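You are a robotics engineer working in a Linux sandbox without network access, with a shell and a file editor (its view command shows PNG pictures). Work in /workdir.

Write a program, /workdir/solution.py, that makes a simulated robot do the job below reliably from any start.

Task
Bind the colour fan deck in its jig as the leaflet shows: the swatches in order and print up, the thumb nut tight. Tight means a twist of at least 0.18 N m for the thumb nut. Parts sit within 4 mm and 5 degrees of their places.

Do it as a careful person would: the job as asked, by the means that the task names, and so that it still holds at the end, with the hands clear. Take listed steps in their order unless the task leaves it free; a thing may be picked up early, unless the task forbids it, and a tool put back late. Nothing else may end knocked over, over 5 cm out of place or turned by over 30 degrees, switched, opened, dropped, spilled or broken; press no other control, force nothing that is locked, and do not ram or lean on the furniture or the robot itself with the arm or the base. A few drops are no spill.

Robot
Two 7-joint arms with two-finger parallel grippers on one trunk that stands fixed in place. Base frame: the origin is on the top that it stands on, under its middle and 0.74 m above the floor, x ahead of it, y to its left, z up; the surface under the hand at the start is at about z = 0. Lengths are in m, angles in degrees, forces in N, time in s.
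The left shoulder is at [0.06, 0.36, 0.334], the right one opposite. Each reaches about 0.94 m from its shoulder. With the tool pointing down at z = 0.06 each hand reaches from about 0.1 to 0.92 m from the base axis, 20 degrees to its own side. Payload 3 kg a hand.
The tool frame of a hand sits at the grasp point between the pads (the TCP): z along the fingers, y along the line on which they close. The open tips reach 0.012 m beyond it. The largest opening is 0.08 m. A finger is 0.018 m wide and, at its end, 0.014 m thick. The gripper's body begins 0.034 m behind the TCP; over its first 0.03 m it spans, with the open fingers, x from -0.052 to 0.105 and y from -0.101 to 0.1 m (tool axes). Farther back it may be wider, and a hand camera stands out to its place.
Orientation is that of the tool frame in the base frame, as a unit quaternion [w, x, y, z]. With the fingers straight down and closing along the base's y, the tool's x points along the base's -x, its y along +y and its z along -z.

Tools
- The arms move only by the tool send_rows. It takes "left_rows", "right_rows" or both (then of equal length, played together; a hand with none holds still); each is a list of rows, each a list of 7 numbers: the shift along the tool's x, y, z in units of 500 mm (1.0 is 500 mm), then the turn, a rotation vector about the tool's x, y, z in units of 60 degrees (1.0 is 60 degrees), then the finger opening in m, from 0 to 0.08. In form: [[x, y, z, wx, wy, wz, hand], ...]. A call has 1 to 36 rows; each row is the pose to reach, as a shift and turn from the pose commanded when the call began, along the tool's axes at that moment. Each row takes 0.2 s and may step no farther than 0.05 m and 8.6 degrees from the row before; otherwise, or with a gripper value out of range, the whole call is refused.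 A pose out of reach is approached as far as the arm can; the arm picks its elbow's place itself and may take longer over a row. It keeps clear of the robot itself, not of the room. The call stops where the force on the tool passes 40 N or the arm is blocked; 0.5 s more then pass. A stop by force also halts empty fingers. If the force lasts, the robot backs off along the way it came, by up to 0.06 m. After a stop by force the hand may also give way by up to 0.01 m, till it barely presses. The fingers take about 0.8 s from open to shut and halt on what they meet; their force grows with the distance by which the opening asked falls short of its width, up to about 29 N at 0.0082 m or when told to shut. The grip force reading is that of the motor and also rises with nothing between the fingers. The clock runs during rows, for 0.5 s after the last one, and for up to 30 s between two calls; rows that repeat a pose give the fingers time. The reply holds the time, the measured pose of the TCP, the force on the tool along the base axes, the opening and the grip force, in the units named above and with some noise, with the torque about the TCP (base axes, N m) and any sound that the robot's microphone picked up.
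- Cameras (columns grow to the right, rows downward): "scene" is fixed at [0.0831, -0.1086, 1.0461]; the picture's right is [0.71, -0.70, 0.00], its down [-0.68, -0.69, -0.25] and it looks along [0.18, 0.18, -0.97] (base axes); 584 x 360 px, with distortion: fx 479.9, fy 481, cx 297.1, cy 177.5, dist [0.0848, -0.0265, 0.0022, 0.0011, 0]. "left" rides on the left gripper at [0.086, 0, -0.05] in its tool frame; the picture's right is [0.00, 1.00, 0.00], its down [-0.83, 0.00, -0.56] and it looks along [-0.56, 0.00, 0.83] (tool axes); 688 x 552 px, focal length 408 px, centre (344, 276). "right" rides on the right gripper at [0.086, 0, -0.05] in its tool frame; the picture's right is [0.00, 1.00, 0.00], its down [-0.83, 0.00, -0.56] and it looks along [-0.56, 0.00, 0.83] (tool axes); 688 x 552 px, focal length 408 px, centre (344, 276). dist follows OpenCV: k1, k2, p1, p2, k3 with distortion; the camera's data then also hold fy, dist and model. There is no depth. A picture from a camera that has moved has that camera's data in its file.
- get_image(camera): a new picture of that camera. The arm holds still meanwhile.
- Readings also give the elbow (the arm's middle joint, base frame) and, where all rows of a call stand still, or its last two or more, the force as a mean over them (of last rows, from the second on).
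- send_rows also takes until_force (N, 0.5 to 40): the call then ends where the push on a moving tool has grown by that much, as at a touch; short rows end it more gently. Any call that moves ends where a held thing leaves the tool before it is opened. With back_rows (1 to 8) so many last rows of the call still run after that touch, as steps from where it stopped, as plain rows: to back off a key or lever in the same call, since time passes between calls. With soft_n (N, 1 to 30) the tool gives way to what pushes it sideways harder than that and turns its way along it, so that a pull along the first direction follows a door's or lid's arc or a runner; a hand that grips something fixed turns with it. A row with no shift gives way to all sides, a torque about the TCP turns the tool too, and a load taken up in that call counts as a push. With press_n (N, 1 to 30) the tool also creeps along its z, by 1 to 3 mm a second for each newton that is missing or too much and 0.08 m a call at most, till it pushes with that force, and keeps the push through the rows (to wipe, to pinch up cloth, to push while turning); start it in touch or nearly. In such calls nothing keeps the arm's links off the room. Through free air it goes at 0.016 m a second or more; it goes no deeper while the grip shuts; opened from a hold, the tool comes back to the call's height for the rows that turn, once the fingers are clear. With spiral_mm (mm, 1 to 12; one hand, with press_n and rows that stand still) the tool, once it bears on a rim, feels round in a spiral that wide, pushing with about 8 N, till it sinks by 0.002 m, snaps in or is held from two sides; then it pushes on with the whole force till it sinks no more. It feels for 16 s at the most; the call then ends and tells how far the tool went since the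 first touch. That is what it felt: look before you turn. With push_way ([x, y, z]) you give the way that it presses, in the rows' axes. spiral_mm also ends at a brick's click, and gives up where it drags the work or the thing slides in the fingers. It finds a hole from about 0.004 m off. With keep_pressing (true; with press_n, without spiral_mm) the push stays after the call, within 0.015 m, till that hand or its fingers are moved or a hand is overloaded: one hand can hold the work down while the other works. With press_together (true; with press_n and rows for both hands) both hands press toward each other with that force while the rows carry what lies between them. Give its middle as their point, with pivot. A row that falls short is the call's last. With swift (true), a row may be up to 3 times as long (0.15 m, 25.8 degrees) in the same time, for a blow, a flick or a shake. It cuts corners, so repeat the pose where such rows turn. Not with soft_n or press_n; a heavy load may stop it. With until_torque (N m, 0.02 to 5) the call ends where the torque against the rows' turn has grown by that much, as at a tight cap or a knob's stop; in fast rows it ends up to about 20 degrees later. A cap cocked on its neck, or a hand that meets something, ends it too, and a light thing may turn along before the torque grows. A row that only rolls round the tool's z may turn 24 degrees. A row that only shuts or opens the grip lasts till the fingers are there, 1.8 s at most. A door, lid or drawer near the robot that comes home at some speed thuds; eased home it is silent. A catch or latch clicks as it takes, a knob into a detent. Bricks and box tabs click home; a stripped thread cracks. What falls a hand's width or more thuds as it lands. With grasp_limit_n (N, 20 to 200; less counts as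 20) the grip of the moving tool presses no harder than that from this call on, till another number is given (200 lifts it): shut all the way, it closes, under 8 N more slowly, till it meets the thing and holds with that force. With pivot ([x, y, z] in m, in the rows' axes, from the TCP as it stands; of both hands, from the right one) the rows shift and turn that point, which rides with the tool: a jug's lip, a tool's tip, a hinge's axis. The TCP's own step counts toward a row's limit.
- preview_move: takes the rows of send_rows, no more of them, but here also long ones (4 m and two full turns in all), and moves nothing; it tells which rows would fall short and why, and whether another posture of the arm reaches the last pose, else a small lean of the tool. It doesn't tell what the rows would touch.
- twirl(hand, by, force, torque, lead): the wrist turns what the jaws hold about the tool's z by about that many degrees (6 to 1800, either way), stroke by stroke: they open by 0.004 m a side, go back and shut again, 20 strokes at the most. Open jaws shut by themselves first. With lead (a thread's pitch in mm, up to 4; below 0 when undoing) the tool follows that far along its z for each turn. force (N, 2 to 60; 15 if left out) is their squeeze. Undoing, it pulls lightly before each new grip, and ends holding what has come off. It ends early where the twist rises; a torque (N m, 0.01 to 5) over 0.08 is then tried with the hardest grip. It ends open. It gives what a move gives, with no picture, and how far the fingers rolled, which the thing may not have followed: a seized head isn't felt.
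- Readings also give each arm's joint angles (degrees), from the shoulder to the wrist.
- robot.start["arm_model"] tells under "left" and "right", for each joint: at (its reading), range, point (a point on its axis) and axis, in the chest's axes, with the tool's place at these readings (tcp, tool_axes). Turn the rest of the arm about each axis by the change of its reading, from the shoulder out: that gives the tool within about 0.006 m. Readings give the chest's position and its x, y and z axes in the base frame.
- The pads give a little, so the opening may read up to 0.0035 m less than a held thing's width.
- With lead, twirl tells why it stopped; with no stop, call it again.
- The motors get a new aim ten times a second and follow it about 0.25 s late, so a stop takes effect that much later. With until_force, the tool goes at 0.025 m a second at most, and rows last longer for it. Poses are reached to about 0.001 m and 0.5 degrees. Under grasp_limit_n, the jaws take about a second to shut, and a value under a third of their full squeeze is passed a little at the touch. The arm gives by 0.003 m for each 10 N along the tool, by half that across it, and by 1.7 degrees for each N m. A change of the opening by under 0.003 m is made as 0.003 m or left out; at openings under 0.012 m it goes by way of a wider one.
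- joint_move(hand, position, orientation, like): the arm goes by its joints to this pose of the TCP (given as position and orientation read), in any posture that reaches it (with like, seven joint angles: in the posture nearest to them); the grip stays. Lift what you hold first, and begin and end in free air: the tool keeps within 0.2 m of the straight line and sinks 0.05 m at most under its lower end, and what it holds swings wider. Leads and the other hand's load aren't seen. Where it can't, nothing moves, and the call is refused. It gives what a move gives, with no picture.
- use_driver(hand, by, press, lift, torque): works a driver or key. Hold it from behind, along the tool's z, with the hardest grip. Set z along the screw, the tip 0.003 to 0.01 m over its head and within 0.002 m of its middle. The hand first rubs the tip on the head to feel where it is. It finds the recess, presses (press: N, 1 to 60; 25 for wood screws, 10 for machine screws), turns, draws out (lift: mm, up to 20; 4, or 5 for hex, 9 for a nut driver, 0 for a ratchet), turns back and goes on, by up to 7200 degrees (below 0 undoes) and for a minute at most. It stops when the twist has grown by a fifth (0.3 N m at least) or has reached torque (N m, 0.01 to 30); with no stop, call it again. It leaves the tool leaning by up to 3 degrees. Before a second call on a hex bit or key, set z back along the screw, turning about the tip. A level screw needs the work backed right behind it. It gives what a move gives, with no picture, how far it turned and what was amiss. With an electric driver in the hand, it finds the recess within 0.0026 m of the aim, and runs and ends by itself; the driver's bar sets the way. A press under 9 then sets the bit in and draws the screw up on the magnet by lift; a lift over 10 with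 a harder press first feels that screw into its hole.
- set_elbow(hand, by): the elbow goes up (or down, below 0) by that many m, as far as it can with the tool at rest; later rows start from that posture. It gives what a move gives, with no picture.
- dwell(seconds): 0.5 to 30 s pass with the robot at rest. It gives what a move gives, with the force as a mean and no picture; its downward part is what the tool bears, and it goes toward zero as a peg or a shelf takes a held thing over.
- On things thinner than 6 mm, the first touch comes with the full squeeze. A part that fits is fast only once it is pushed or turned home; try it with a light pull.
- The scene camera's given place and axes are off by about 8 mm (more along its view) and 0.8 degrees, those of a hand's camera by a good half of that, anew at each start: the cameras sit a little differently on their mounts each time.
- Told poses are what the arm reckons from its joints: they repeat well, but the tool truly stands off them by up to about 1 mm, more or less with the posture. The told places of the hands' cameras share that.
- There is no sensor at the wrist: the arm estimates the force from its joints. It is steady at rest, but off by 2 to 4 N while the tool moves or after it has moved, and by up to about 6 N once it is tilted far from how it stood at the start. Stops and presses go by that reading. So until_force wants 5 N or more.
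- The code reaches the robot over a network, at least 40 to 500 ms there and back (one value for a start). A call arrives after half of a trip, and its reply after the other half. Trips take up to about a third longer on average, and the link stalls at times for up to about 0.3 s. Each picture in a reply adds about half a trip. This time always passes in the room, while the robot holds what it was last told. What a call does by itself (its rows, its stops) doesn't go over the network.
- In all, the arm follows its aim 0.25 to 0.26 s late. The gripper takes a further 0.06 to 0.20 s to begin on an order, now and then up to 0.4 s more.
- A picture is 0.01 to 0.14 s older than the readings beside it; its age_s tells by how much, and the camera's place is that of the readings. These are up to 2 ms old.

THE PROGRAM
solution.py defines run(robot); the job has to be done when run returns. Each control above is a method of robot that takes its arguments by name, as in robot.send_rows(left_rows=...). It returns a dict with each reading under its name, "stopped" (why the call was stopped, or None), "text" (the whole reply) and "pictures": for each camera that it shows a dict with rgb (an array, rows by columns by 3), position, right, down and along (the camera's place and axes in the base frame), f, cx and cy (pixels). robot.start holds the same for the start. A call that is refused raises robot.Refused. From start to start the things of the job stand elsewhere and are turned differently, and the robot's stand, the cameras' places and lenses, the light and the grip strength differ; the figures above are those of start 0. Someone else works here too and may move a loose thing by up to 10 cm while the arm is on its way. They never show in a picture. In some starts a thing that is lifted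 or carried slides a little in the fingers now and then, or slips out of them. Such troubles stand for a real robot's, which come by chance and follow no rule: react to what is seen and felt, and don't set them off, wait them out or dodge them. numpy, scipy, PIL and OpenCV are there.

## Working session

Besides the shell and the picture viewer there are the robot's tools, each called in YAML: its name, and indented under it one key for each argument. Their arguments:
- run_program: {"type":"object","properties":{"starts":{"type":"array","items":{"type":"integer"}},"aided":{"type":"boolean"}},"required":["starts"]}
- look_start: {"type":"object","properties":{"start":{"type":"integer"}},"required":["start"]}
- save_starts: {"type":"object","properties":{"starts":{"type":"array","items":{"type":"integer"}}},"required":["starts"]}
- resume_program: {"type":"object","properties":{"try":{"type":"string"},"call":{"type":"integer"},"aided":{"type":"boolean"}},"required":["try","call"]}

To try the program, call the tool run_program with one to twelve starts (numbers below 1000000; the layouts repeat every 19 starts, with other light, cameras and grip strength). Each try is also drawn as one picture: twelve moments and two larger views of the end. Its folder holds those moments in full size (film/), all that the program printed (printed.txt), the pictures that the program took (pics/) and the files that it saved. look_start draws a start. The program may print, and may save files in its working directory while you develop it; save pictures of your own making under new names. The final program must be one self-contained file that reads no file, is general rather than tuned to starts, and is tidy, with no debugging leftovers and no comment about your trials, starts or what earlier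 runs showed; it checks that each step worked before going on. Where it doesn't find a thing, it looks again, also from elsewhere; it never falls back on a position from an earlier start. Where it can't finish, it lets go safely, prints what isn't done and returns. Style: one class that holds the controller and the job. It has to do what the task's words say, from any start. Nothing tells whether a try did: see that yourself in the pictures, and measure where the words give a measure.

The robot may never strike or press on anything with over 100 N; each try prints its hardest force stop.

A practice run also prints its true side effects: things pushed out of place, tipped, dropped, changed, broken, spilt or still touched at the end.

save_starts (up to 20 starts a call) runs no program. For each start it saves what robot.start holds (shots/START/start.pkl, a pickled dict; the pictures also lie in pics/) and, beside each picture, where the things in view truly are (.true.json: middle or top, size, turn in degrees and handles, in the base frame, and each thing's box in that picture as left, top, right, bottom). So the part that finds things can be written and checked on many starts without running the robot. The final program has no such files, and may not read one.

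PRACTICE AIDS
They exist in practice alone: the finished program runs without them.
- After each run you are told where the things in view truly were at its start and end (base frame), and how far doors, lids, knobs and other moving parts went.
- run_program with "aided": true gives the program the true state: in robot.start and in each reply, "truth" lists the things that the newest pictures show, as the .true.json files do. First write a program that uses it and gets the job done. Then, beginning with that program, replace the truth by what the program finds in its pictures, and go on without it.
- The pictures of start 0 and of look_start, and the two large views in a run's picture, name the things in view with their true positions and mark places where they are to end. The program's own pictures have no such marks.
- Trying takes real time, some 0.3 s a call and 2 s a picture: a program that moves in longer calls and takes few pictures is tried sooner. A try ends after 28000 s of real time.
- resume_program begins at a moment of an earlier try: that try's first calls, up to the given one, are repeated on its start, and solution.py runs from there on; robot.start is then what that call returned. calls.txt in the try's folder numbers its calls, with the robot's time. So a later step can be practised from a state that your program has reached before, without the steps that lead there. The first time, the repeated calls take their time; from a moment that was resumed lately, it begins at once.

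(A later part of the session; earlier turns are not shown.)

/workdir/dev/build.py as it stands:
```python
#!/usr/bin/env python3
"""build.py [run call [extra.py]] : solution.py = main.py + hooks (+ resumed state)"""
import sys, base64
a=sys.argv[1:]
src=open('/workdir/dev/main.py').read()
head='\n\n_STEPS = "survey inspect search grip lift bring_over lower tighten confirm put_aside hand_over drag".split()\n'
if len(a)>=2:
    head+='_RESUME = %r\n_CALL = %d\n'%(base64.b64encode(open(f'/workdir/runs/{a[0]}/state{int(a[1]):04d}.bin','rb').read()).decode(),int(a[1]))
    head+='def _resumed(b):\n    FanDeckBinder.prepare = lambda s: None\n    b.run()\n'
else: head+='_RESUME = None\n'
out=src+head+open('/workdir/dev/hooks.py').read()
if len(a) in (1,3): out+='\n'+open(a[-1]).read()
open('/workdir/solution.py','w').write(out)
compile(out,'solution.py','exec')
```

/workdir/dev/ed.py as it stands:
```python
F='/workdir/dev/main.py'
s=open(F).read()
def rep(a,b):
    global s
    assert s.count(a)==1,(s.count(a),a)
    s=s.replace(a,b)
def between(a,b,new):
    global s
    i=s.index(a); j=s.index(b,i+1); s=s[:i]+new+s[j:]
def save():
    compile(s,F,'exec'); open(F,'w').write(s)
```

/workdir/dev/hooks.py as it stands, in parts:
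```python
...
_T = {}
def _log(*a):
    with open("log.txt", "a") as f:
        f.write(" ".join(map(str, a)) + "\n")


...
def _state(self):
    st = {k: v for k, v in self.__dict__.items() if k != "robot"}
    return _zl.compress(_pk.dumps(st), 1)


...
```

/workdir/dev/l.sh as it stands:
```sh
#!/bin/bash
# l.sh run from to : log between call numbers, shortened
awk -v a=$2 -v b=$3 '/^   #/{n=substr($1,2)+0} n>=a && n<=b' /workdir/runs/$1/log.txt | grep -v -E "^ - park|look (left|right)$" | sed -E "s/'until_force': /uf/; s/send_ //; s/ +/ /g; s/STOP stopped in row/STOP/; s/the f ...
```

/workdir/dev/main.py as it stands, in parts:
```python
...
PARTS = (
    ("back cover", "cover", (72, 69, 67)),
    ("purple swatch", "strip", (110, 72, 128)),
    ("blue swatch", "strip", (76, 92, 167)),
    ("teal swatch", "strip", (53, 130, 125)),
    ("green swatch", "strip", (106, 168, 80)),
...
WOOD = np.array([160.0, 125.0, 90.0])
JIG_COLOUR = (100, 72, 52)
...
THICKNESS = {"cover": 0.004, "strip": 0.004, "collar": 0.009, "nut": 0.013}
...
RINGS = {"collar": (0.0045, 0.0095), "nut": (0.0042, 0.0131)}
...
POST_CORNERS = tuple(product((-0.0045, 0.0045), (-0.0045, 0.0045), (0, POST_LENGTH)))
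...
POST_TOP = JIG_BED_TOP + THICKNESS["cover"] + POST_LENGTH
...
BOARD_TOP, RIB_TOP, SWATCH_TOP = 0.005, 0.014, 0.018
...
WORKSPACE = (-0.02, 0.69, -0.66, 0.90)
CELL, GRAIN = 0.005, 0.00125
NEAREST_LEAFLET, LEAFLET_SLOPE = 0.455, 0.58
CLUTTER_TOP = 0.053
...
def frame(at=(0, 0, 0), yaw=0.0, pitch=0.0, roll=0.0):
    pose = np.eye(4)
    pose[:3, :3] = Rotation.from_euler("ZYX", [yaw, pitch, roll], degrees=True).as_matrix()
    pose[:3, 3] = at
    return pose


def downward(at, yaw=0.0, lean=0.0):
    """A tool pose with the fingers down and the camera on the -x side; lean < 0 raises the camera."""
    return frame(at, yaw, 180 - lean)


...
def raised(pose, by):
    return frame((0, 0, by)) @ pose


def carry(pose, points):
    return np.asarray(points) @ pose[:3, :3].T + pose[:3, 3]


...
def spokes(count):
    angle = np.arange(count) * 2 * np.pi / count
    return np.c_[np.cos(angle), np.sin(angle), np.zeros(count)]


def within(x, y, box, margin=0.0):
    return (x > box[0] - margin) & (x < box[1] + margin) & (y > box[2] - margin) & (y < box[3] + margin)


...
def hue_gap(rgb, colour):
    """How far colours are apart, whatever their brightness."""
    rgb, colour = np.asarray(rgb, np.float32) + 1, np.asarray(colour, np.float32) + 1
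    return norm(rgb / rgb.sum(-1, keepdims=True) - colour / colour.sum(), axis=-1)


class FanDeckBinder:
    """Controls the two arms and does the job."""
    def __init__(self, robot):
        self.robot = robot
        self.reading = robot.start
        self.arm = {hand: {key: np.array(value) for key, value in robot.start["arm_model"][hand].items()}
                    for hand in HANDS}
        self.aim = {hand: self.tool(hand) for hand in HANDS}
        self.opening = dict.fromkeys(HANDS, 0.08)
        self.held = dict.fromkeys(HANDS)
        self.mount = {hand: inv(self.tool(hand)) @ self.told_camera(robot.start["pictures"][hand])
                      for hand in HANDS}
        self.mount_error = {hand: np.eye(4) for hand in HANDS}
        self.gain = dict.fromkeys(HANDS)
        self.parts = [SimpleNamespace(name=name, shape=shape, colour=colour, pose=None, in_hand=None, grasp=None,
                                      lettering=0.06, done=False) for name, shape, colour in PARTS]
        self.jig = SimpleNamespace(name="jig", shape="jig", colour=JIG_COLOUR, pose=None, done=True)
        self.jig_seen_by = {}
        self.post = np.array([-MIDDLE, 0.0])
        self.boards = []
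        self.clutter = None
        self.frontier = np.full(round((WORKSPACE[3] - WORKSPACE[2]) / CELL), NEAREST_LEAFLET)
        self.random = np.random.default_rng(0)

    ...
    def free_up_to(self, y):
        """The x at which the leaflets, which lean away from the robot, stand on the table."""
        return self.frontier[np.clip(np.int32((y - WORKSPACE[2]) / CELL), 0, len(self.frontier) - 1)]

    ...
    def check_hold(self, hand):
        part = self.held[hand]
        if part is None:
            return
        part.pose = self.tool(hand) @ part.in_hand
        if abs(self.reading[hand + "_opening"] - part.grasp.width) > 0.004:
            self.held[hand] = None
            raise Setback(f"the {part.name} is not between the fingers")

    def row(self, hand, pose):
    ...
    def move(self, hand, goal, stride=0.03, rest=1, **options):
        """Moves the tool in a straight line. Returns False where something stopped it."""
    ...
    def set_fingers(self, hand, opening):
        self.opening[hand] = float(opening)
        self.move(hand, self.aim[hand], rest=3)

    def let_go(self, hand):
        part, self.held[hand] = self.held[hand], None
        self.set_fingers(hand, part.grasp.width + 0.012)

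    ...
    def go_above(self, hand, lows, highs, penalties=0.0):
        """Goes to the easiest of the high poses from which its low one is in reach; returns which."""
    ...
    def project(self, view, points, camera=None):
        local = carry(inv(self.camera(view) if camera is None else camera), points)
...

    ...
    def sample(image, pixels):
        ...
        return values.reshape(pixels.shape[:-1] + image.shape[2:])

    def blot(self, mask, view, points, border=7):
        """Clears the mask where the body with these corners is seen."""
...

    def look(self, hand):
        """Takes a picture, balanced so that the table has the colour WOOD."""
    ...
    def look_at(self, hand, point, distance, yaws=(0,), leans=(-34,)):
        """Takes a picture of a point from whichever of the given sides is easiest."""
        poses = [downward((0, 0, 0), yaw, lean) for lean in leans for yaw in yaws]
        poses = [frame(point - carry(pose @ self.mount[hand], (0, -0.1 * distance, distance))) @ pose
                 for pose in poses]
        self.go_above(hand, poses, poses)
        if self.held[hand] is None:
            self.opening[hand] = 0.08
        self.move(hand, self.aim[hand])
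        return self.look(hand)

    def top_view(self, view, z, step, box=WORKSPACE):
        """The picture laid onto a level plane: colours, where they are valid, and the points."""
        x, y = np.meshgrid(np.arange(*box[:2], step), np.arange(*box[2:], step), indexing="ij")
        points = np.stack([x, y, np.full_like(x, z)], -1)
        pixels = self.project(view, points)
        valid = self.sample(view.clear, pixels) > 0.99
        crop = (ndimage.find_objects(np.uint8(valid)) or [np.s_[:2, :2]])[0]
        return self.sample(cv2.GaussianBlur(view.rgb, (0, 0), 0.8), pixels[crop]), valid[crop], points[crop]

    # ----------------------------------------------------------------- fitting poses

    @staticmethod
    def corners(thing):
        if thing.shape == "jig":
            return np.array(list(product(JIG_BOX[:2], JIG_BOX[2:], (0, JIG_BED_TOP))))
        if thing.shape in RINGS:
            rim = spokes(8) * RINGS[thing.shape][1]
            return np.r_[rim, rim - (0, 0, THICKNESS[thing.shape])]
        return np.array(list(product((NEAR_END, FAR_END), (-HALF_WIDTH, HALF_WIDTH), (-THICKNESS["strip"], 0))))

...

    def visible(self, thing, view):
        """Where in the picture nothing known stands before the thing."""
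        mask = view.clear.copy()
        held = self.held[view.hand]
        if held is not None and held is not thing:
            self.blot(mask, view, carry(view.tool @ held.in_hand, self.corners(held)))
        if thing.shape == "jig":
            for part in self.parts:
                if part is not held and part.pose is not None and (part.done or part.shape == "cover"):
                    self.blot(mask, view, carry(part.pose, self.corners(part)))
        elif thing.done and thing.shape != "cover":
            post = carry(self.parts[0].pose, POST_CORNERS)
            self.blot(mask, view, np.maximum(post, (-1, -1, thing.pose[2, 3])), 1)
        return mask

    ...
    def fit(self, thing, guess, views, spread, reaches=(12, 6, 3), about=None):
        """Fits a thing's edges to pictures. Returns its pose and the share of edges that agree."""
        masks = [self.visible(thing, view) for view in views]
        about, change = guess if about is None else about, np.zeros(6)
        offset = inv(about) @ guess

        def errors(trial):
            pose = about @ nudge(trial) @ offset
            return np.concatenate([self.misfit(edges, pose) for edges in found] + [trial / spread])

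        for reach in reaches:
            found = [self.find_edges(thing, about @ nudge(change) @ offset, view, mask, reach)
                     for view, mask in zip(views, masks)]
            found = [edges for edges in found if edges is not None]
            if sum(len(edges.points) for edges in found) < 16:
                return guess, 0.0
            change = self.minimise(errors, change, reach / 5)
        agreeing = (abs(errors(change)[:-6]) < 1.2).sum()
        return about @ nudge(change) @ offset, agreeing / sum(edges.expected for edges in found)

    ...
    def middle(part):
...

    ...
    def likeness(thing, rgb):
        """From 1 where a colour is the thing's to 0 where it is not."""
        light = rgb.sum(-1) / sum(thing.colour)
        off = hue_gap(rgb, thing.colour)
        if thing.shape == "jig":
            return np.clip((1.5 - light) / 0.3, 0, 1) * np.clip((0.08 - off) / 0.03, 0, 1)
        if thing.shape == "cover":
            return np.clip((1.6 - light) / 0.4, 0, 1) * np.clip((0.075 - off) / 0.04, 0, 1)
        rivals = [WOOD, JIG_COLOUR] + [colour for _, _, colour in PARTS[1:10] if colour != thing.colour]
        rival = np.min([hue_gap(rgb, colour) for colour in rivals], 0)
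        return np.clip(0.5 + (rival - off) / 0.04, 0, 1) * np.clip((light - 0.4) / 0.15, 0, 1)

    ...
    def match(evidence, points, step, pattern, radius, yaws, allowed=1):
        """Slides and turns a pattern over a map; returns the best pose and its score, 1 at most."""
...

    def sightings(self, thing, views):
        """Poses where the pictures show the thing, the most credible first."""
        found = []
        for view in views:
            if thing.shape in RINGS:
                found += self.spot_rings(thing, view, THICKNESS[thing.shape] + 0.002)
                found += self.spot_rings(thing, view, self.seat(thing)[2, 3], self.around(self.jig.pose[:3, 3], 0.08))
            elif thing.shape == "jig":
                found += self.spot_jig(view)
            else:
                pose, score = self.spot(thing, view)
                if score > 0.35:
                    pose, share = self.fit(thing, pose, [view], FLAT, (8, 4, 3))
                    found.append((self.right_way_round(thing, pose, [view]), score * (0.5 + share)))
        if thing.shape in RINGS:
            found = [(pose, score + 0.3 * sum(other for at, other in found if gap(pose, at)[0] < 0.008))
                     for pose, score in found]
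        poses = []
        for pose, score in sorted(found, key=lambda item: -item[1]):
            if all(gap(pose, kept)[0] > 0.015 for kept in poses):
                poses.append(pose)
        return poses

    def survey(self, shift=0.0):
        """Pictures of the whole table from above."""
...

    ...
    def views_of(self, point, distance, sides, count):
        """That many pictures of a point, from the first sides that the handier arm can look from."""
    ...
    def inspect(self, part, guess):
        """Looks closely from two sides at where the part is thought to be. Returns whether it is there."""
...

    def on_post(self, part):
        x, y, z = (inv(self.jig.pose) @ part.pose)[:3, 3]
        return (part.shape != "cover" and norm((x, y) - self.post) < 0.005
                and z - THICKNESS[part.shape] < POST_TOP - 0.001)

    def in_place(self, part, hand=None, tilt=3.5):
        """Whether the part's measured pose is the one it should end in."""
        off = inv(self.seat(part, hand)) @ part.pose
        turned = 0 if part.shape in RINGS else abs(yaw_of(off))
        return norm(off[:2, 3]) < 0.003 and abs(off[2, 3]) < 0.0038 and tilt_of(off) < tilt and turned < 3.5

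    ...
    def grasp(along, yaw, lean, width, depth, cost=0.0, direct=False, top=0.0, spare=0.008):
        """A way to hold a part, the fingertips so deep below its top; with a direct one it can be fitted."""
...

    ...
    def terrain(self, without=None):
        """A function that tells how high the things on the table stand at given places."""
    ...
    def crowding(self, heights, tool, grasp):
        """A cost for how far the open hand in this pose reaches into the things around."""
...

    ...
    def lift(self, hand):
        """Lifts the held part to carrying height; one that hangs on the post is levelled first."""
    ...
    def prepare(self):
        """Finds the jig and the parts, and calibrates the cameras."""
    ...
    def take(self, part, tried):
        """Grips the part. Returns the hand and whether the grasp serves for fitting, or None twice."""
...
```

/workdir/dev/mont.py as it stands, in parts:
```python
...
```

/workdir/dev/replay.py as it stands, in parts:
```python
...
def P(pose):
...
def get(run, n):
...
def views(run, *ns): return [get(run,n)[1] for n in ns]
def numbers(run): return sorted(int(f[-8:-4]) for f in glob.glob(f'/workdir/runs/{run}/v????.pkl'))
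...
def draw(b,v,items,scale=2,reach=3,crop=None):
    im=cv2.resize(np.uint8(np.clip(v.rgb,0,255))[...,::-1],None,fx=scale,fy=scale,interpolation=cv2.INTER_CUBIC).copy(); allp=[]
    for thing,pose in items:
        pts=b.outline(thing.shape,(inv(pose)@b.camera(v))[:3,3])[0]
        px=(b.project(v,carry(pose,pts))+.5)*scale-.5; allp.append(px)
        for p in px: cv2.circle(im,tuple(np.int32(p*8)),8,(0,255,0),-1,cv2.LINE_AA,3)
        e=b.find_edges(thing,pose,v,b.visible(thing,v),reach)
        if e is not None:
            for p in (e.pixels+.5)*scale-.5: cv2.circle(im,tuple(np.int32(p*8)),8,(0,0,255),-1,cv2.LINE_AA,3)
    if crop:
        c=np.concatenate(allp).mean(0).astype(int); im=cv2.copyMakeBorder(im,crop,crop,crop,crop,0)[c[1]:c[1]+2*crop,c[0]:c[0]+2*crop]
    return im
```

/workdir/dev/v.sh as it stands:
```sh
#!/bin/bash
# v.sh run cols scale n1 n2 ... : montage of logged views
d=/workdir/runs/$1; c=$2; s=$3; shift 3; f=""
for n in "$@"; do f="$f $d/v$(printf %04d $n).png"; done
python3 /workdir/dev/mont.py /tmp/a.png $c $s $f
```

```bash
cd /workdir/dev; cat > x_rim.py <<'E'
print = lambda *a: _log(*a)
def _run(self):
    self.prepare()
    for part in self.parts[10:]:
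        try:
            self.inspect(part, part.pose)
            hand, direct = self.take(part, [])
            self.lift(hand)
            heights = self.terrain(part)
            lean = part.grasp.lean - 80
            tools = [downward((x, y, 0.056), yaw, lean) for x in np.arange(0.2, 0.44, 0.04) for y in np.arange(-0.3, 0.4, 0.05) for yaw in (-120, -90, -60, -30, 0, 30, 60, 90, 120)]
            tools = [t for t in tools if self.crowding(heights, t, part.grasp) < 1 and heights(t[:3, 3] + spokes(12) * 0.025).max() < 0.006]
            tools = [tools[i] for i in self.random.permutation(len(tools))[:80]]
            tool = tools[self.go_above(hand, tools, [raised(t, 0.1) for t in tools])]
            self.move(hand, tool, 0.005, until_force=10)
            self.let_go(hand)
            self.move(hand, raised(self.aim[hand], 0.1), 0.02)
            open("state%04d.bin" % self.robot.n, "wb").write(_state(self))
            self.views_of(self.middle(part) * (1, 1, 0), 0.38, [((0, -40, 40), (-34, -20))], 1)
            _log("TRUE", _T[part.name])
            self.inspect(part, frame(_T[part.name]["centre"]))
        except Setback as e:
            _log("FAILED", e)
    self.survey(0.03)
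FanDeckBinder.run = _run
E
./build.py x_rim.py; ./v.sh 028_start9 2 1.0 1027 1030
```

```text
(no output)
```

View /tmp/a.png

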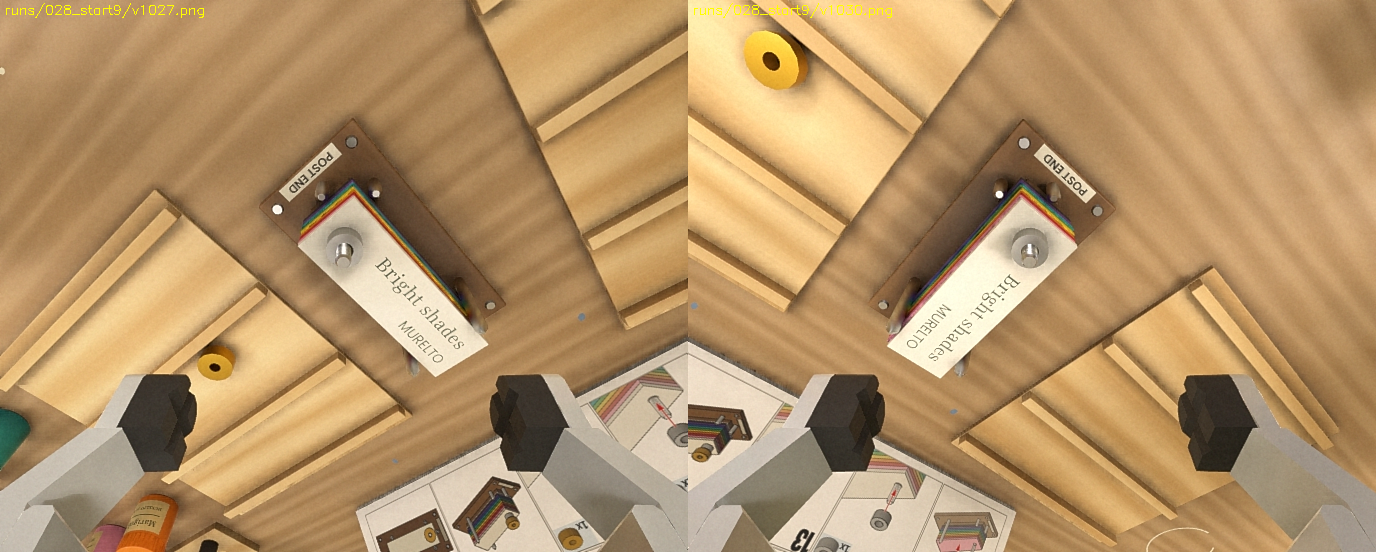

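run_program:
  starts: [3,5,8,12]
  aided: true

```text
start 3: the program ran to its end; ended at 365 s after 178 calls; force stops 0; side effects: none; picture: runs/029_start3/film.png
truly, at the start (base frame, m): back cover middle [0.414, -0.187, 0.035], turned 92.0 degrees; purple swatch middle [0.336, 0.077, 0.016], turned -99.0 degrees; blue swatch middle [0.287, -0.316, 0.016], turned -90.0 degrees; teal swatch middle [0.189, 0.175, 0.016], turned 81.0 degrees; green swatch middle [0.447, -0.315, 0.016], turned -90.0 degrees; yellow swatch middle [0.167, 0.027, 0.016], turned -99.0 degrees; orange swatch middle [0.347, 0.151, 0.016], turned -99.0 degrees; red swatch middle [0.288, -0.391, 0.016], turned 90.0 degrees; pink swatch middle [0.178, 0.101, 0.016], turned -99.0 degrees; front cover middle [0.447, -0.24, 0.016], turned -90.0 degrees; spacer collar middle [0.466, -0.045, 0.005], turned -99.0 degrees; thumb nut middle [0.448, -0.39, 0.012], turned 90.0 degrees; leaflet middle [0.623, -0.095, 0.133], turned -90.0 degrees; sign arch middle [0.479, -0.57, 0.048], turned -90.0 degrees; orange tester pot middle [0.404, -0.491, 0.026], turned -120.0 degrees; ribbed drying board middle [0.367, -0.315, 0.007], turned -90.0 degrees
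truly, at the end (base frame, m): back cover middle [0.414, -0.187, 0.035], turned 92.0 degrees; purple swatch middle [0.336, 0.077, 0.016], turned -99.0 degrees; blue swatch middle [0.287, -0.316, 0.016], turned -90.0 degrees; teal swatch middle [0.189, 0.175, 0.016], turned 81.0 degrees; green swatch middle [0.447, -0.315, 0.016], turned -90.0 degrees; yellow swatch middle [0.167, 0.027, 0.016], turned -99.0 degrees; orange swatch middle [0.347, 0.151, 0.016], turned -99.0 degrees; red swatch middle [0.288, -0.391, 0.016], turned 90.0 degrees; pink swatch middle [0.178, 0.101, 0.016], turned -99.0 degrees; front cover middle [0.447, -0.24, 0.016], turned -90.0 degrees; spacer collar middle [0.291, 0.239, 0.005], turned -128.0 degrees

start 5: the program ran to its end; ended at 260 s after 165 calls; force stops 0; side effects: none; picture: runs/029_start5/film.png
truly, at the start (base frame, m): back cover middle [0.199, -0.147, 0.035], turned 98.0 degrees; purple swatch middle [0.302, 0.059, 0.016], turned -94.0 degrees; blue swatch middle [0.264, -0.328, 0.016], turned -86.0 degrees; teal swatch middle [0.148, 0.145, 0.016], turned 86.0 degrees; green swatch middle [0.424, -0.317, 0.016], turned -86.0 degrees; yellow swatch middle [0.137, -0.004, 0.016], turned -94.0 degrees; orange swatch middle [0.307, 0.134, 0.016], turned -94.0 degrees; red swatch middle [0.269, -0.403, 0.016], turned 94.0 degrees; pink swatch middle [0.142, 0.071, 0.016], turned -94.0 degrees; front cover middle [0.418, -0.242, 0.016], turned -86.0 degrees; spacer collar middle [0.5, 0.004, 0.005], turned 96.0 degrees; thumb nut middle [0.418, -0.03, 0.007], turned -98.0 degrees; leaflet middle [0.633, -0.195, 0.133], turned -88.0 degrees; sign arch middle [0.479, -0.57, 0.048], turned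 -90.0 degrees; orange tester pot middle [0.404, -0.491, 0.026], turned -120.0 degrees; ribbed drying board middle [0.344, -0.322, 0.007], turned -86.0 degrees
truly, at the end (base frame, m):

start 8: the program ran to its end; ended at 308 s after 196 calls; force stops 0; side effects: none; picture: runs/029_start8/film.png
truly, at the start (base frame, m): back cover middle [0.368, 0.019, 0.042], turned -91.0 degrees; purple swatch middle [0.41, 0.29, 0.016], turned -94.0 degrees; blue swatch middle [0.248, -0.12, 0.016], turned -85.0 degrees; teal swatch middle [0.256, 0.376, 0.016], turned 86.0 degrees; green swatch middle [0.407, -0.105, 0.016], turned -85.0 degrees; yellow swatch middle [0.245, 0.227, 0.016], turned -94.0 degrees; orange swatch middle [0.415, 0.365, 0.016], turned -94.0 degrees; red swatch middle [0.255, -0.195, 0.016], turned 95.0 degrees; pink swatch middle [0.251, 0.302, 0.016], turned -94.0 degrees; front cover middle [0.401, -0.031, 0.016], turned -85.0 degrees; thumb nut middle [0.142, 0.155, 0.007], turned 49.0 degrees; leaflet middle [0.589, 0.07, 0.133], turned -90.0 degrees; ribbed drying board middle [0.33, 0.296, 0.007], turned -94.0 degrees; ribbed drying board middle [0.328, -0.113, 0.007], turned -85.0 degrees
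truly, at the end (base frame, m): back cover middle [0.368, 0.019, 0.042], turned -90.0 degrees; purple swatch middle [0.41, 0.29, 0.016], turned -94.0 degrees; teal swatch middle [0.256, 0.376, 0.016], turned 86.0 degrees; yellow swatch middle [0.245, 0.227, 0.016], turned -94.0 degrees; orange swatch middle [0.415, 0.365, 0.016], turned -94.0 degrees; pink swatch middle [0.251, 0.302, 0.016], turned -94.0 degrees; spacer collar middle [0.248, -0.034, 0.01], turned -82.0 degrees

start 12: the program ran to its end; ended at 339 s after 181 calls; force stops 0; side effects: none; picture: runs/029_start12/film.png
truly, at the start (base frame, m): back cover middle [0.21, -0.117, 0.039], turned -11.0 degrees; purple swatch middle [0.357, 0.138, 0.016], turned -91.0 degrees; blue swatch middle [0.245, -0.277, 0.016], turned -92.0 degrees; green swatch middle [0.405, -0.281, 0.016], turned -92.0 degrees; yellow swatch middle [0.195, 0.067, 0.016], turned -91.0 degrees; orange swatch middle [0.358, 0.213, 0.016], turned -91.0 degrees; red swatch middle [0.243, -0.352, 0.016], turned 88.0 degrees; pink swatch middle [0.197, 0.142, 0.016], turned -91.0 degrees; front cover middle [0.407, -0.206, 0.016], turned -92.0 degrees; spacer collar middle [0.129, -0.118, 0.005], turned 4.0 degrees; thumb nut middle [0.404, -0.336, 0.012], turned -112.0 degrees; leaflet middle [0.598, -0.067, 0.133], turned -88.0 degrees; sign arch middle [0.479, -0.52, 0.048], turned -90.0 degrees; orange tester pot middle [0.404, -0.441, 0.026], turned -120.0 degrees; ribbed drying board middle [0.325, -0.279, 0.007], turned -92.0 degrees; ribbed drying board middle [0.277, 0.14, 0.007], turned -91.0 degrees
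truly, at the end (base frame, m):
```

```bash
cd /workdir/dev; for s in 3 5 8 12; do echo == $s; grep -E "TRUE|FAILED|INSPECTED|SETBACK|Error" /workdir/runs/029_start$s/log.txt | cut -c1-220; ls /workdir/runs/029_start$s | grep state; done
```

```text
== 3
  INSPECTED spacer collar [467.1 -44.8 8.3 | 0.0 -0.7 -0.2] view 79
TRUE {'name': 'spacer collar', 'centre': [0.291, 0.239, 0.005], 'size': [0.019, 0.019, 0.009], 'yaw': -128.0, 'tilt': 180, 'foot_top_z': [0.0, 0.009]}
  INSPECTED spacer collar [291.4 239.8 8.9 | -0.0 0.1 -0.2] view 114
  INSPECTED thumb nut [448.5 -390.2 17.4 | -0.0 -1.7 0.3] view 121
TRUE {'name': 'thumb nut', 'centre': [0.199, -0.215, 0.013], 'size': [0.027, 0.027, 0.013], 'yaw': -169.0, 'tilt': 90, 'foot_top_z': [-0.005, 0.03]}
  INSPECTED thumb nut False view 154
state0101.bin
state0139.bin
== 5
  INSPECTED spacer collar [499.9 5.0 9.1 | 0.0 0.5 0.4] view 76
TRUE {'name': 'spacer collar', 'centre': [0.223, 0.294, 0.009], 'size': [0.019, 0.019, 0.009], 'yaw': 111.0, 'tilt': 90, 'foot_top_z': [-0.004, 0.021]}
  INSPECTED spacer collar False view 114
  INSPECTED thumb nut [417.6 -29.5 13.5 | -0.0 -0.8 0.4] view 124
FAILED the thumb nut is not between the fingers
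state0095.bin
== 8
  INSPECTED spacer collar [48.9 210.0 10.6 | 0.0 0.2 0.5] view 95
TRUE {'name': 'spacer collar', 'centre': [0.248, -0.034, 0.01], 'size': [0.019, 0.019, 0.009], 'yaw': -82.0, 'tilt': 180, 'foot_top_z': [0.005, 0.014]}
  INSPECTED spacer collar [247.0 -34.5 15.0 | 0.0 0.3 0.1] view 128
  INSPECTED thumb nut [142.6 154.6 14.1 | -0.0 -0.9 0.4] view 139
TRUE {'name': 'thumb nut', 'centre': [0.329, -0.238, 0.007], 'size': [0.027, 0.027, 0.013], 'yaw': -60.0, 'tilt': 180, 'foot_top_z': [0.0, 0.013]}
  INSPECTED thumb nut [328.1 -238.3 13.0 | -0.0 0.8 -0.7] view 170
state0116.bin
state0157.bin
== 12
  INSPECTED spacer collar [128.6 -118.2 9.4 | 0.0 -0.2 -0.6] view 75
TRUE {'name': 'spacer collar', 'centre': [0.192, 0.304, 0.054], 'size': [0.019, 0.019, 0.009], 'yaw': -143.0, 'tilt': 80, 'foot_top_z': [0.041, 0.067]}
  INSPECTED spacer collar False view 115
  INSPECTED thumb nut [404.6 -336.3 17.2 | 0.0 -0.7 -0.4] view 123
TRUE {'name': 'thumb nut', 'centre': [0.404, -0.336, 0.012], 'size': [0.027, 0.027, 0.013], 'yaw': -112.0, 'tilt': 0, 'foot_top_z': [0.005, 0.018]}
  INSPECTED thumb nut False view 157
state0095.bin
state0144.bin
```

```bash
cd /workdir/dev; python3 - <<E
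from replay import *
for r,a in (('029_start3',139),('029_start5',95),('029_start12',95),('029_start12',144)):
    ns=[n for n in numbers(r) if n>a][:3]; print(r,ns)
for r in ('029_start5','029_start12'):
    b,v=get(r,numbers(r)[-1]); print(r,b.T['spacer collar'],b.T['thumb nut'])
E
./l.sh 029_start5 124 140
```

```text
029_start3 [145, 149, 154]
029_start5 [103, 109, 114]
029_start12 [103, 110, 115]
029_start12 [150, 154, 157]
029_start5 {'name': 'spacer collar', 'centre': [0.223, 0.294, 0.009], 'size': [0.019, 0.019, 0.009], 'yaw': 111.0, 'tilt': 90, 'foot_top_z': [-0.004, 0.021]} {'name': 'thumb nut', 'centre': [0.376, 0.207, 0.008], 'size': [0.027, 0.027, 0.013], 'yaw': -112.0, 'tilt': 176, 'foot_top_z': [0.0, 0.016]}
029_start12 {'name': 'spacer collar', 'centre': [0.192, 0.304, 0.054], 'size': [0.019, 0.019, 0.009], 'yaw': -143.0, 'tilt': 80, 'foot_top_z': [0.041, 0.067]} {'name': 'thumb nut', 'centre': [0.404, -0.336, 0.012], 'size': [0.027, 0.027, 0.013], 'yaw': -112.0, 'tilt': 0, 'foot_top_z': [0.005, 0.018]}
 fit thumb nut v[121] [417.4 -29.2 15.1 | -0.0 -0.0 0.0] share 0.91 moved 1.1 mm 0.0 deg T [-0.6 0.8 1.6]
 fit thumb nut v[124] [416.9 -30.1 15.3 | -0.0 -0.0 0.0] share 1.00 moved 0.4 mm 0.0 deg T [-1.1 -0.1 1.8]
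 fit thumb nut v[121, 124] [417.6 -29.5 13.5 | -0.0 -0.8 0.4] share 0.95 moved 2.1 mm 0.9 deg T [-0.3 0.6 -0. ]
 INSPECTED thumb nut [417.6 -29.5 13.5 | -0.0 -0.8 0.4] view 124
 grasp ('left', '[0.0 0.0 0.5 | -165.0 0.0 -180.0]', 'crowd 0.0', 'direct')
 #125 203s joint l at [417.3 -29. 112.1] F [0.6, -1.6, 1.7] op 0.0801 g 0 
 - grip left thumb nut namespace(pose=array([[-0.96592583, -0.25881905, 0. , 0. ],
 [-0.25881905, 0.96592583, 0. , 0. ],
 [-0. , 0. , -1. , 0.0005 ],
 [ 0. , 0. , 0. , 1. ]]), width=0.0262, depth=0.0115, opening=0.0342, lean=0, cost=0.0, direct=True, crowding=np.float64(0.0)) call 126
 #127 205s l at [417.2 -29.1 112.3] F [0.4, -1.7, 1.7] op 0.0344 g 0 
 fit thumb nut v[128] [416.8 -29.9 14.3 | -0.0 -0.7 0.4] share 1.00 moved 1.3 mm 0.1 deg T [-1.2 0.2 0.8]
 #129 209s l {uf8} at [416. -30.2 38.8] F [0.0, -1.6, 2.3] op 0.0344 g 0 
 fit thumb nut v[130] [416.1 -30.2 14.7 | -0.0 -0.6 0.3] share 1.00 moved 0.8 mm 0.2 deg T [-1.8 -0.2 1.2]
 fit thumb nut v[128, 130] [416.9 -29.9 14.0 | -0.0 -0.8 0.4] share 0.98 moved 0.4 mm 0.1 deg T [-1. 0.1 0.5]
 #131 210s l at [416.1 -30. 33.7] F [-0.1, -0.9, 1.5] op 0.0344 g 0 
 #132 212s l {uf8} at [417. -29.5 14.7] F [-0.6, -1.5, 1.0] op 0.0344 g 0 
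 fit thumb nut v[133] [415.9 -30.4 14.4 | -0.0 -0.5 0.2] share 1.00 moved 1.2 mm 0.3 deg T [-2.1 -0.4 0.9]
 fit thumb nut v[128, 130, 133] [417.2 -29.9 13.6 | -0.0 -0.9 0.3] share 0.95 moved 0.5 mm 0.1 deg T [-0.7 0.1 0.1]
 #134 214s l at [417. -29.4 14.8] F [-0.8, -1.2, 1.2] op 0.0244 g 43 
 - lift left call 134
 #135 215s l at [417.1 -29.5 34.4] F [-0.4, -0.9, 1.3] op 0.0244 g 42 
 #136 217s l at [416.7 -29. 113.2] F [0.5, -1.2, -0.2] op 0.0244 g 42 
 #137 219s joint l at [355.6 88.9 133.9] F [-2.0, -0.1, 1.2] op 0.0244 g 42 
 #138 221s joint l at [280. 250. 155.9] F [-4.9, -0.7, -0.2] op 0.0244 g 42 
 #140 222s l {uf10} at [280.1 249.9 134.1] F [-5.4, 0.6, 1.6] op 0.0000 g 29 STOP 5 (left hand): the held thing left the tool; the commanded pose is now the measured one 
FAILED the thumb nut is not between the fingers
 - survey call 140
```

```bash
cd /workdir/dev; python3 mont.py /tmp/a.png 3 0.8 ../runs/029_start3/v0{145,149,154}.png ../runs/029_start5/v0{103,109,114}.png ../runs/029_start12/v0{103,110,150}.png; ./l.sh 029_start12 88 103 | grep -v -E "^ \[|fit"; cat ../runs/029_start12/printed.txt | tail
```

```text
 #88 173s l at [ 129.8 -118. 117.3] F [0.5, 0.5, -0.9] op 0.0168 g 41 
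 #89 178s joint l at [285. 179. 164.7] F [-0.5, 0.4, 2.2] op 0.0168 g 40 
 #90 179s joint l at [214.6 277.3 155.9] F [0.7, 0.1, 2.5] op 0.0168 g 41 
 #91 181s l at [199.7 299.4 155.9] F [0.8, 0.6, 3.9] op 0.0168 g 41 
 #93 186s l {uf10} at [199.8 299.2 55.7] F [-0.9, 0.1, 3.3] op 0.0168 g 41 
 #94 188s l at [199.7 299.2 55.8] F [-0.9, 0.0, 3.4] op 0.0308 g 0 
 #95 190s l at [200. 299.9 155.8] F [-1.4, -0.3, 1.9] op 0.0308 g 0 
 #96 192s l at [214.8 277.1 155.9] F [-1.5, 1.2, 3.6] op 0.0308 g 0 
 #97 194s joint l at [477.8 253.3 423.7] F [0.5, 2.5, 0.6] op 0.0308 g 0 
 #98 197s joint l at [382.7 360.1 834.1] F [1.4, 0.4, -1.3] op 0.0308 g 0 
 #99 199s joint r at [ 547.4 -113.7 608.8] F [-0.1, -1.7, 1.4] op 0.0801 g 0 
 #100 202s joint r at [246. 237.4 300.5] F [-0.9, -2.4, -0.9] op 0.0801 g 0 
 #101 204s r at [201.5 305.9 300.1] F [-1.0, -0.1, -1.3] op 0.0801 g 0 
 #102 205s r at [201.6 305.8 300.2] F [-1.1, -0.2, -1.5] op 0.0801 g 0 
TRUE {'name': 'spacer collar', 'centre': [0.192, 0.304, 0.054], 'size': [0.019, 0.019, 0.009], 'yaw': -143.0, 'tilt': 80, 'foot_top_z': [0.041, 0.067]}
 - inspect spacer collar call 103
```

View /tmp/a.png

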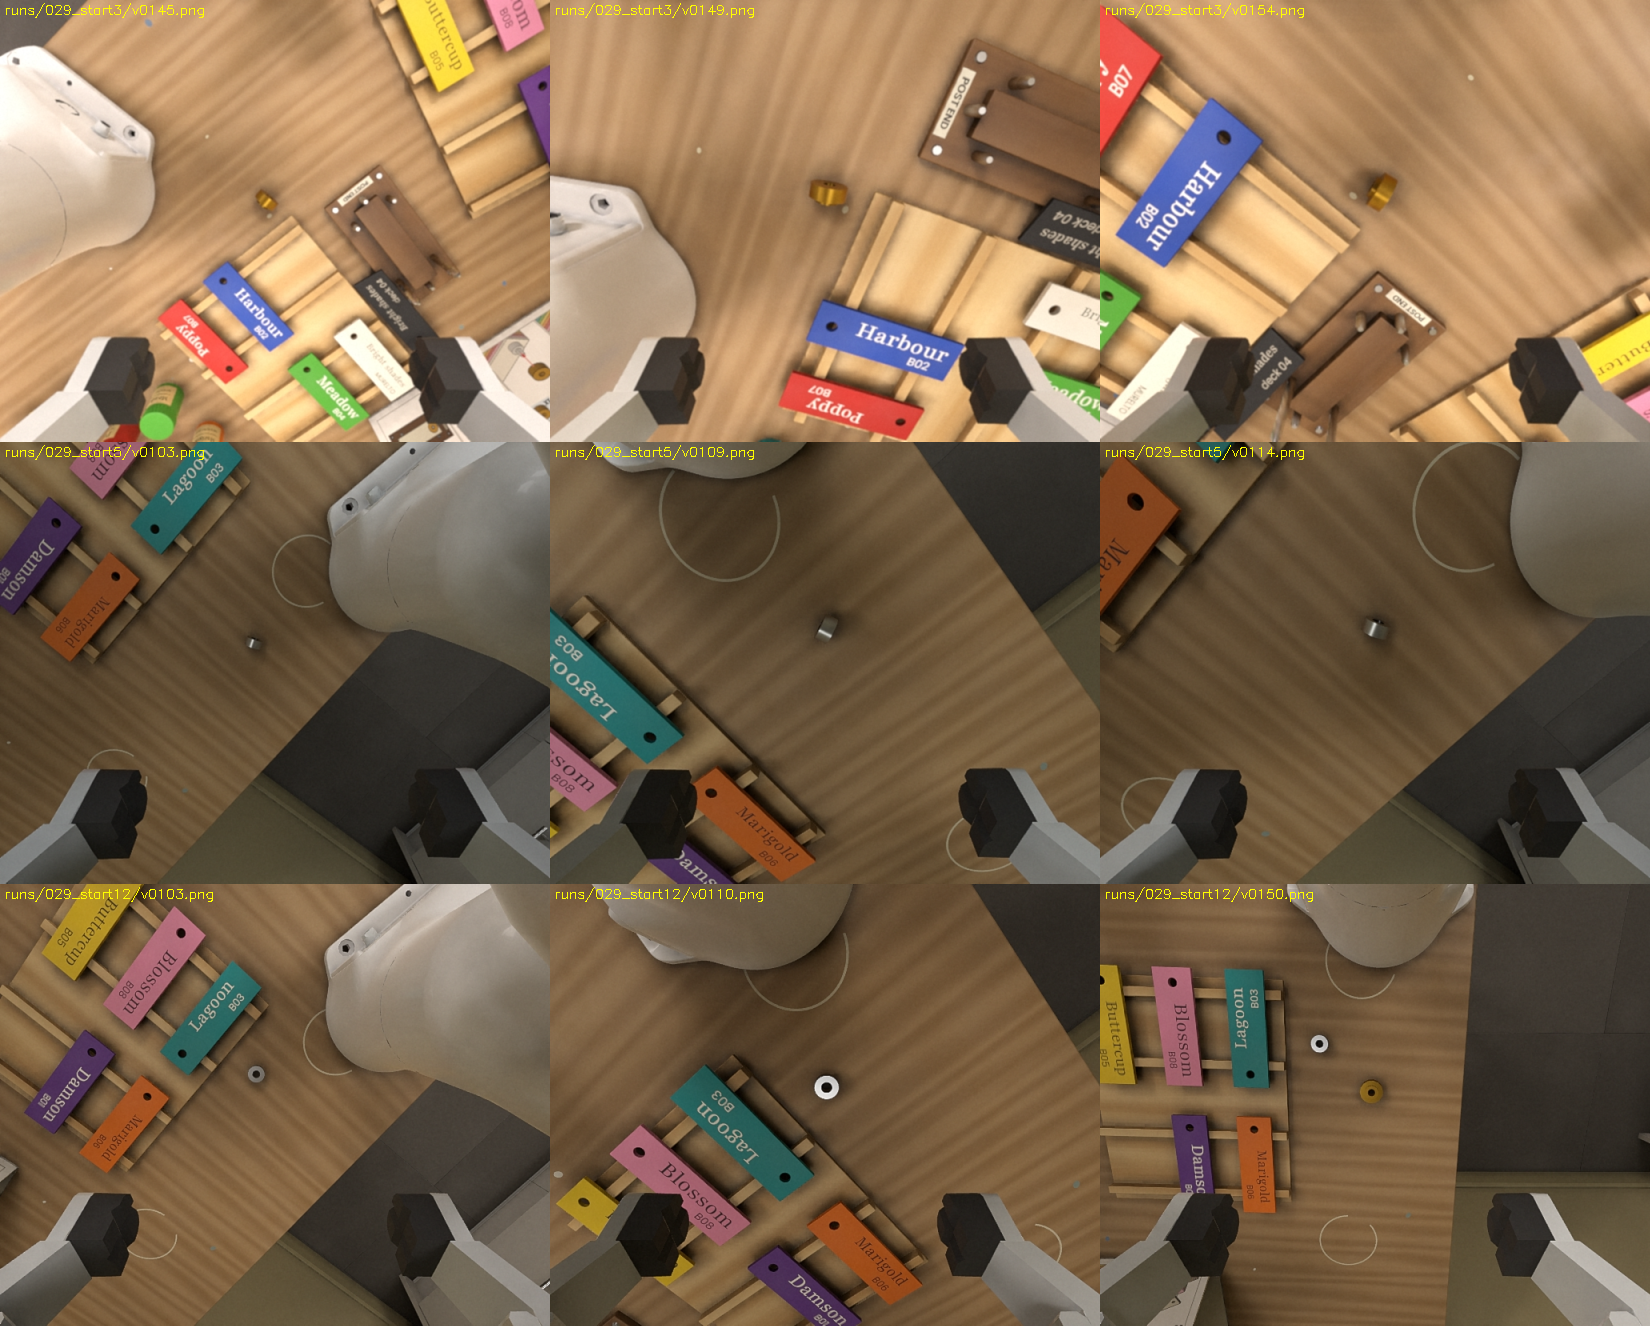

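```bash
cd /workdir/dev; cp main.py main_v2.py; python3 - <<'E'
from ed import *
import ed
rep('''in_hand=None, grasp=None,
                                      lettering=0.06, done=False) for name, shape, colour in PARTS]''','''in_hand=None, grasp=None,
                                      taken_from=None, tried=[], misses=0, lettering=0.06, done=False)
                      for name, shape, colour in PARTS]''')
rep('NEAREST_LEAFLET, LEAFLET_SLOPE = 0.455, 0.58','NEAREST_LEAFLET, LEAFLET_SLOPE, LEAFLET_TOP = 0.455, 0.58, 0.27')
rep('''        part, self.held[hand] = self.held[hand], None
        self.set_fingers(hand, part.grasp.width + 0.012)''','''        self.held[hand] = None
        self.set_fingers(hand, min(self.reading[hand + "_opening"] + 0.013, 0.08))''')
rep('''                self.held[hand] = None
                self.set_fingers(hand, min(self.reading[hand + "_opening"] + 0.012, 0.08))
''','''                self.let_go(hand)
''')
rep('''        self.move(hand, self.aim[hand])
        return self.look(hand)
''','''        self.move(hand, self.aim[hand])
        view = self.look(hand)
        if self.clutter is not None:
            self.hide_leaflets(view)
        return view

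    def hide_leaflets(self, view):
        """Paints the leaflets over, so that their paper and drawings are not taken for parts."""
        camera = self.camera(view)
        pixels = np.indices(view.clear.shape)[::-1].transpose(1, 2, 0)
        rays = np.dstack([(pixels - view.centre) / view.focal, np.ones_like(view.clear)]) @ camera[:3, :3].T
        slant = np.moveaxis(rays[..., :2] / np.maximum(-rays[..., 2:], 0.01), 2, 0)
        for z in np.linspace(0, min(camera[2, 3], LEAFLET_TOP), 16):
            x, y = camera[:2, 3, None, None] + slant * (camera[2, 3] - z)
            foot = np.maximum(self.free_up_to(y - 0.02), self.free_up_to(y + 0.02)) + 0.015
            view.rgb[x > foot + LEAFLET_SLOPE * z] = WOOD
''')
# visible by pose
rep('''    def visible(self, thing, view):
        """Where in the picture nothing known stands before the thing."""''','''    def visible(self, thing, pose, view):
        """Where in the picture nothing known stands before a thing in this pose."""''')
rep('''        elif thing.done and thing.shape != "cover":
            post = carry(self.parts[0].pose, POST_CORNERS)
            self.blot(mask, view, np.maximum(post, (-1, -1, thing.pose[2, 3])), 1)''','''        elif thing is not held and self.on_post(thing, pose) and pose[2, 3] < POST_TOP:
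            post = carry(self.parts[0].pose, POST_CORNERS)
            self.blot(mask, view, np.maximum(post, (-1, -1, pose[2, 3])), 1)''')
rep('masks = [self.visible(thing, view) for view in views]','masks = [self.visible(thing, guess, view) for view in views]')
between('    def on_post(self, part):','    def in_place','''    def on_post(self, part, pose=None):
        if part.shape == "cover" or not self.parts[0].done:
            return False
        x, y, z = (inv(self.jig.pose) @ (part.pose if pose is None else pose))[:3, 3]
        return norm((x, y) - self.post) < 0.005 and z - THICKNESS[part.shape] < POST_TOP - 0.001

''')
# ring likeness
rep('''        rivals = [WOOD, JIG_COLOUR] + [colour''','''        if thing.shape in RINGS:
            return np.clip(0.5 + (np.minimum(hue_gap(rgb, WOOD), 0.12) - off) / 0.04, 0, 1)
        rivals = [WOOD, JIG_COLOUR] + [colour''')
rep('''    def sightings(self, thing, views):''','''    def spot_standing(self, part, views, box=WORKSPACE):
        """The likeliest pose of a ring that stands on its rim, and its score (up to 1)."""
        radius, half = RINGS[part.shape][1], THICKNESS[part.shape] / 2
        points = self.top_view(views[0], radius + 0.002, 0.0015, box)[2]
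        evidence = np.min([self.sample(self.likeness(part, cv2.GaussianBlur(view.rgb, (0, 0), 1)) * view.clear,
                                       self.project(view, points)) for view in views], 0)

        def pattern(x, y):
            block, around = within(x, y, (-radius, radius, -half, half)), np.hypot(x, y) < 1.8 * radius
            return block / block.sum() - (around & ~block) / (around & ~block).sum()

        pose, score = self.match(2 * evidence, points, 0.0015, pattern, 1.8 * radius, range(0, 180, 15),
                                 self.terrain(part)(points) < SWATCH_TOP)
        return pose @ frame((0, -half, 0), roll=90), score

    def sightings(self, thing, views):''')
save()
E
sed -i 's/b.visible(thing,v)/b.visible(thing,pose,v)/' replay.py
python3 - <<'E'
from replay import *
import time
# standing rings
for r,ns,i in (('029_start3',(145,149,154),11),('029_start5',(103,109,114),10),('029_start12',(103,110,115),10),('029_start12',(150,154,157),11)):
    b,_=get(r,ns[-1]); V=views(r,*ns); p=b.parts[i]
    for v in V:
        t=time.time(); b.hide_leaflets(v); dt=time.time()-t
    t=time.time()
    print(r,p.name,b.T[p.name]['centre'],b.T[p.name]['yaw'],b.T[p.name]['tilt'],[(P(a),round(float(s),2)) for a,s in (b.spot_standing(p,V[:1]),b.spot_standing(p,V[1:]))],dt,time.time()-t)
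for r in ('029_start3','029_start5','029_start8','029_start12'):
    ns=numbers(r)[-6:]; b,_=get(r,ns[-1]); V=views(r,*ns)
    for v in V: b.hide_leaflets(v)
    for p in b.parts[10:]:
        print(r,p.name,b.T[p.name]['centre'],b.T[p.name]['tilt'],[((a[:2,3]*1000).round().tolist(),round(float(s),2)) for a,s in (b.spot_standing(p,[v]) for v in V)])
    if r=='029_start3': ims=[np.uint8(np.clip(v.rgb,0,255))[...,::-1] for v in V]
b,_=get('028_start10',847); V=views('028_start10',829,835,847)
for v in V: b.hide_leaflets(v)
ims+=[np.uint8(np.clip(v.rgb,0,255))[...,::-1] for v in V]
cv2.imwrite('/tmp/a.png',cv2.resize(np.vstack([np.hstack(ims[i:i+3]) for i in (0,3,6)]),None,fx=.6,fy=.6,interpolation=cv2.INTER_AREA))
E
```

```text
029_start3 thumb nut [0.199, -0.215, 0.013] -169.0 90 [('[199.0 -221.0 15.1 | 0.0 0.0 90.0]', 0.85), ('[200.7 -219.3 15.1 | 15.0 0.0 90.0]', 0.88)] 0.16012096405029297 0.6399209499359131
029_start5 spacer collar [0.223, 0.294, 0.009] 111.0 90 [('[115.0 151.5 11.5 | 0.0 0.0 90.0]', 0.79), ('[191.5 405.0 11.5 | 0.0 0.0 90.0]', 0.64)] 0.13791108131408691 0.6136841773986816
029_start12 spacer collar [0.192, 0.304, 0.054] -143.0 80 [('[498.8 132.3 11.5 | 75.0 0.0 90.0]', 0.77), ('[194.7 460.3 11.5 | 45.0 0.0 90.0]', 0.7)] 0.1230764389038086 0.5368516445159912
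029_start12 thumb nut [0.404, -0.336, 0.012] -112.0 0 [('[266.5 344.5 15.1 | 0.0 0.0 90.0]', 0.82), ('[425.8 -473.6 15.1 | 30.0 0.0 90.0]', 0.53)] 0.14151453971862793 0.4914236068725586
029_start3 spacer collar [0.291, 0.239, 0.005] 180 [([531.0, -36.0], 0.84), ([568.0, -662.0], 0.87), ([262.0, -143.0], 0.81), ([261.0, -116.0], 0.78), ([262.0, -116.0], 0.78), ([154.0, 178.0], 0.88)]
029_start3 thumb nut [0.199, -0.215, 0.013] 90 [([201.0, -219.0], 0.87), ([199.0, -223.0], 0.9), ([202.0, -221.0], 0.91), ([217.0, 26.0], 0.54), ([219.0, 26.0], 0.58), ([157.0, 197.0], 0.02)]
029_start5 spacer collar [0.223, 0.294, 0.009] 90 [([145.0, 147.0], 0.75), ([579.0, -662.0], 0.89), ([226.0, 296.0], 0.81), ([112.0, 154.0], 0.72), ([537.0, -18.0], 0.79), ([225.0, 292.0], 0.78)]
029_start5 thumb nut [0.376, 0.207, 0.008] 176 [([375.0, 191.0], 0.72), ([138.0, -15.0], 0.58), ([379.0, 191.0], 0.73), ([375.0, 203.0], 0.82), ([378.0, 202.0], 0.83), ([384.0, 216.0], 0.76)]
029_start8 spacer collar [0.248, -0.034, 0.01] 180 [([211.0, 57.0], 0.8), ([501.0, -651.0], 0.7), ([213.0, 81.0], 0.82), ([211.0, 81.0], 0.8), ([213.0, 81.0], 0.82), ([222.0, 379.0], 0.76)]
029_start8 thumb nut [0.329, -0.238, 0.007] 180 [([195.0, 222.0], 0.52), ([339.0, -240.0], 0.82), ([339.0, -240.0], 0.78), ([195.0, 222.0], 0.53), ([195.0, 236.0], 0.52), ([198.0, 222.0], 0.52)]
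029_start12 spacer collar [0.192, 0.304, 0.054] 80 [([261.0, -92.0], 0.84), ([173.0, -134.0], 0.8), ([262.0, -92.0], 0.82), ([502.0, 108.0], 0.82), ([262.0, -92.0], 0.79), ([570.0, 360.0], 0.69)]
029_start12 thumb nut [0.404, -0.336, 0.012] 0 [([260.0, 75.0], 0.52), ([397.0, -444.0], 0.47), ([258.0, 57.0], 0.52), ([275.0, 348.0], 0.77), ([281.0, 346.0], 0.77), ([274.0, 351.0], 0.77)]
```

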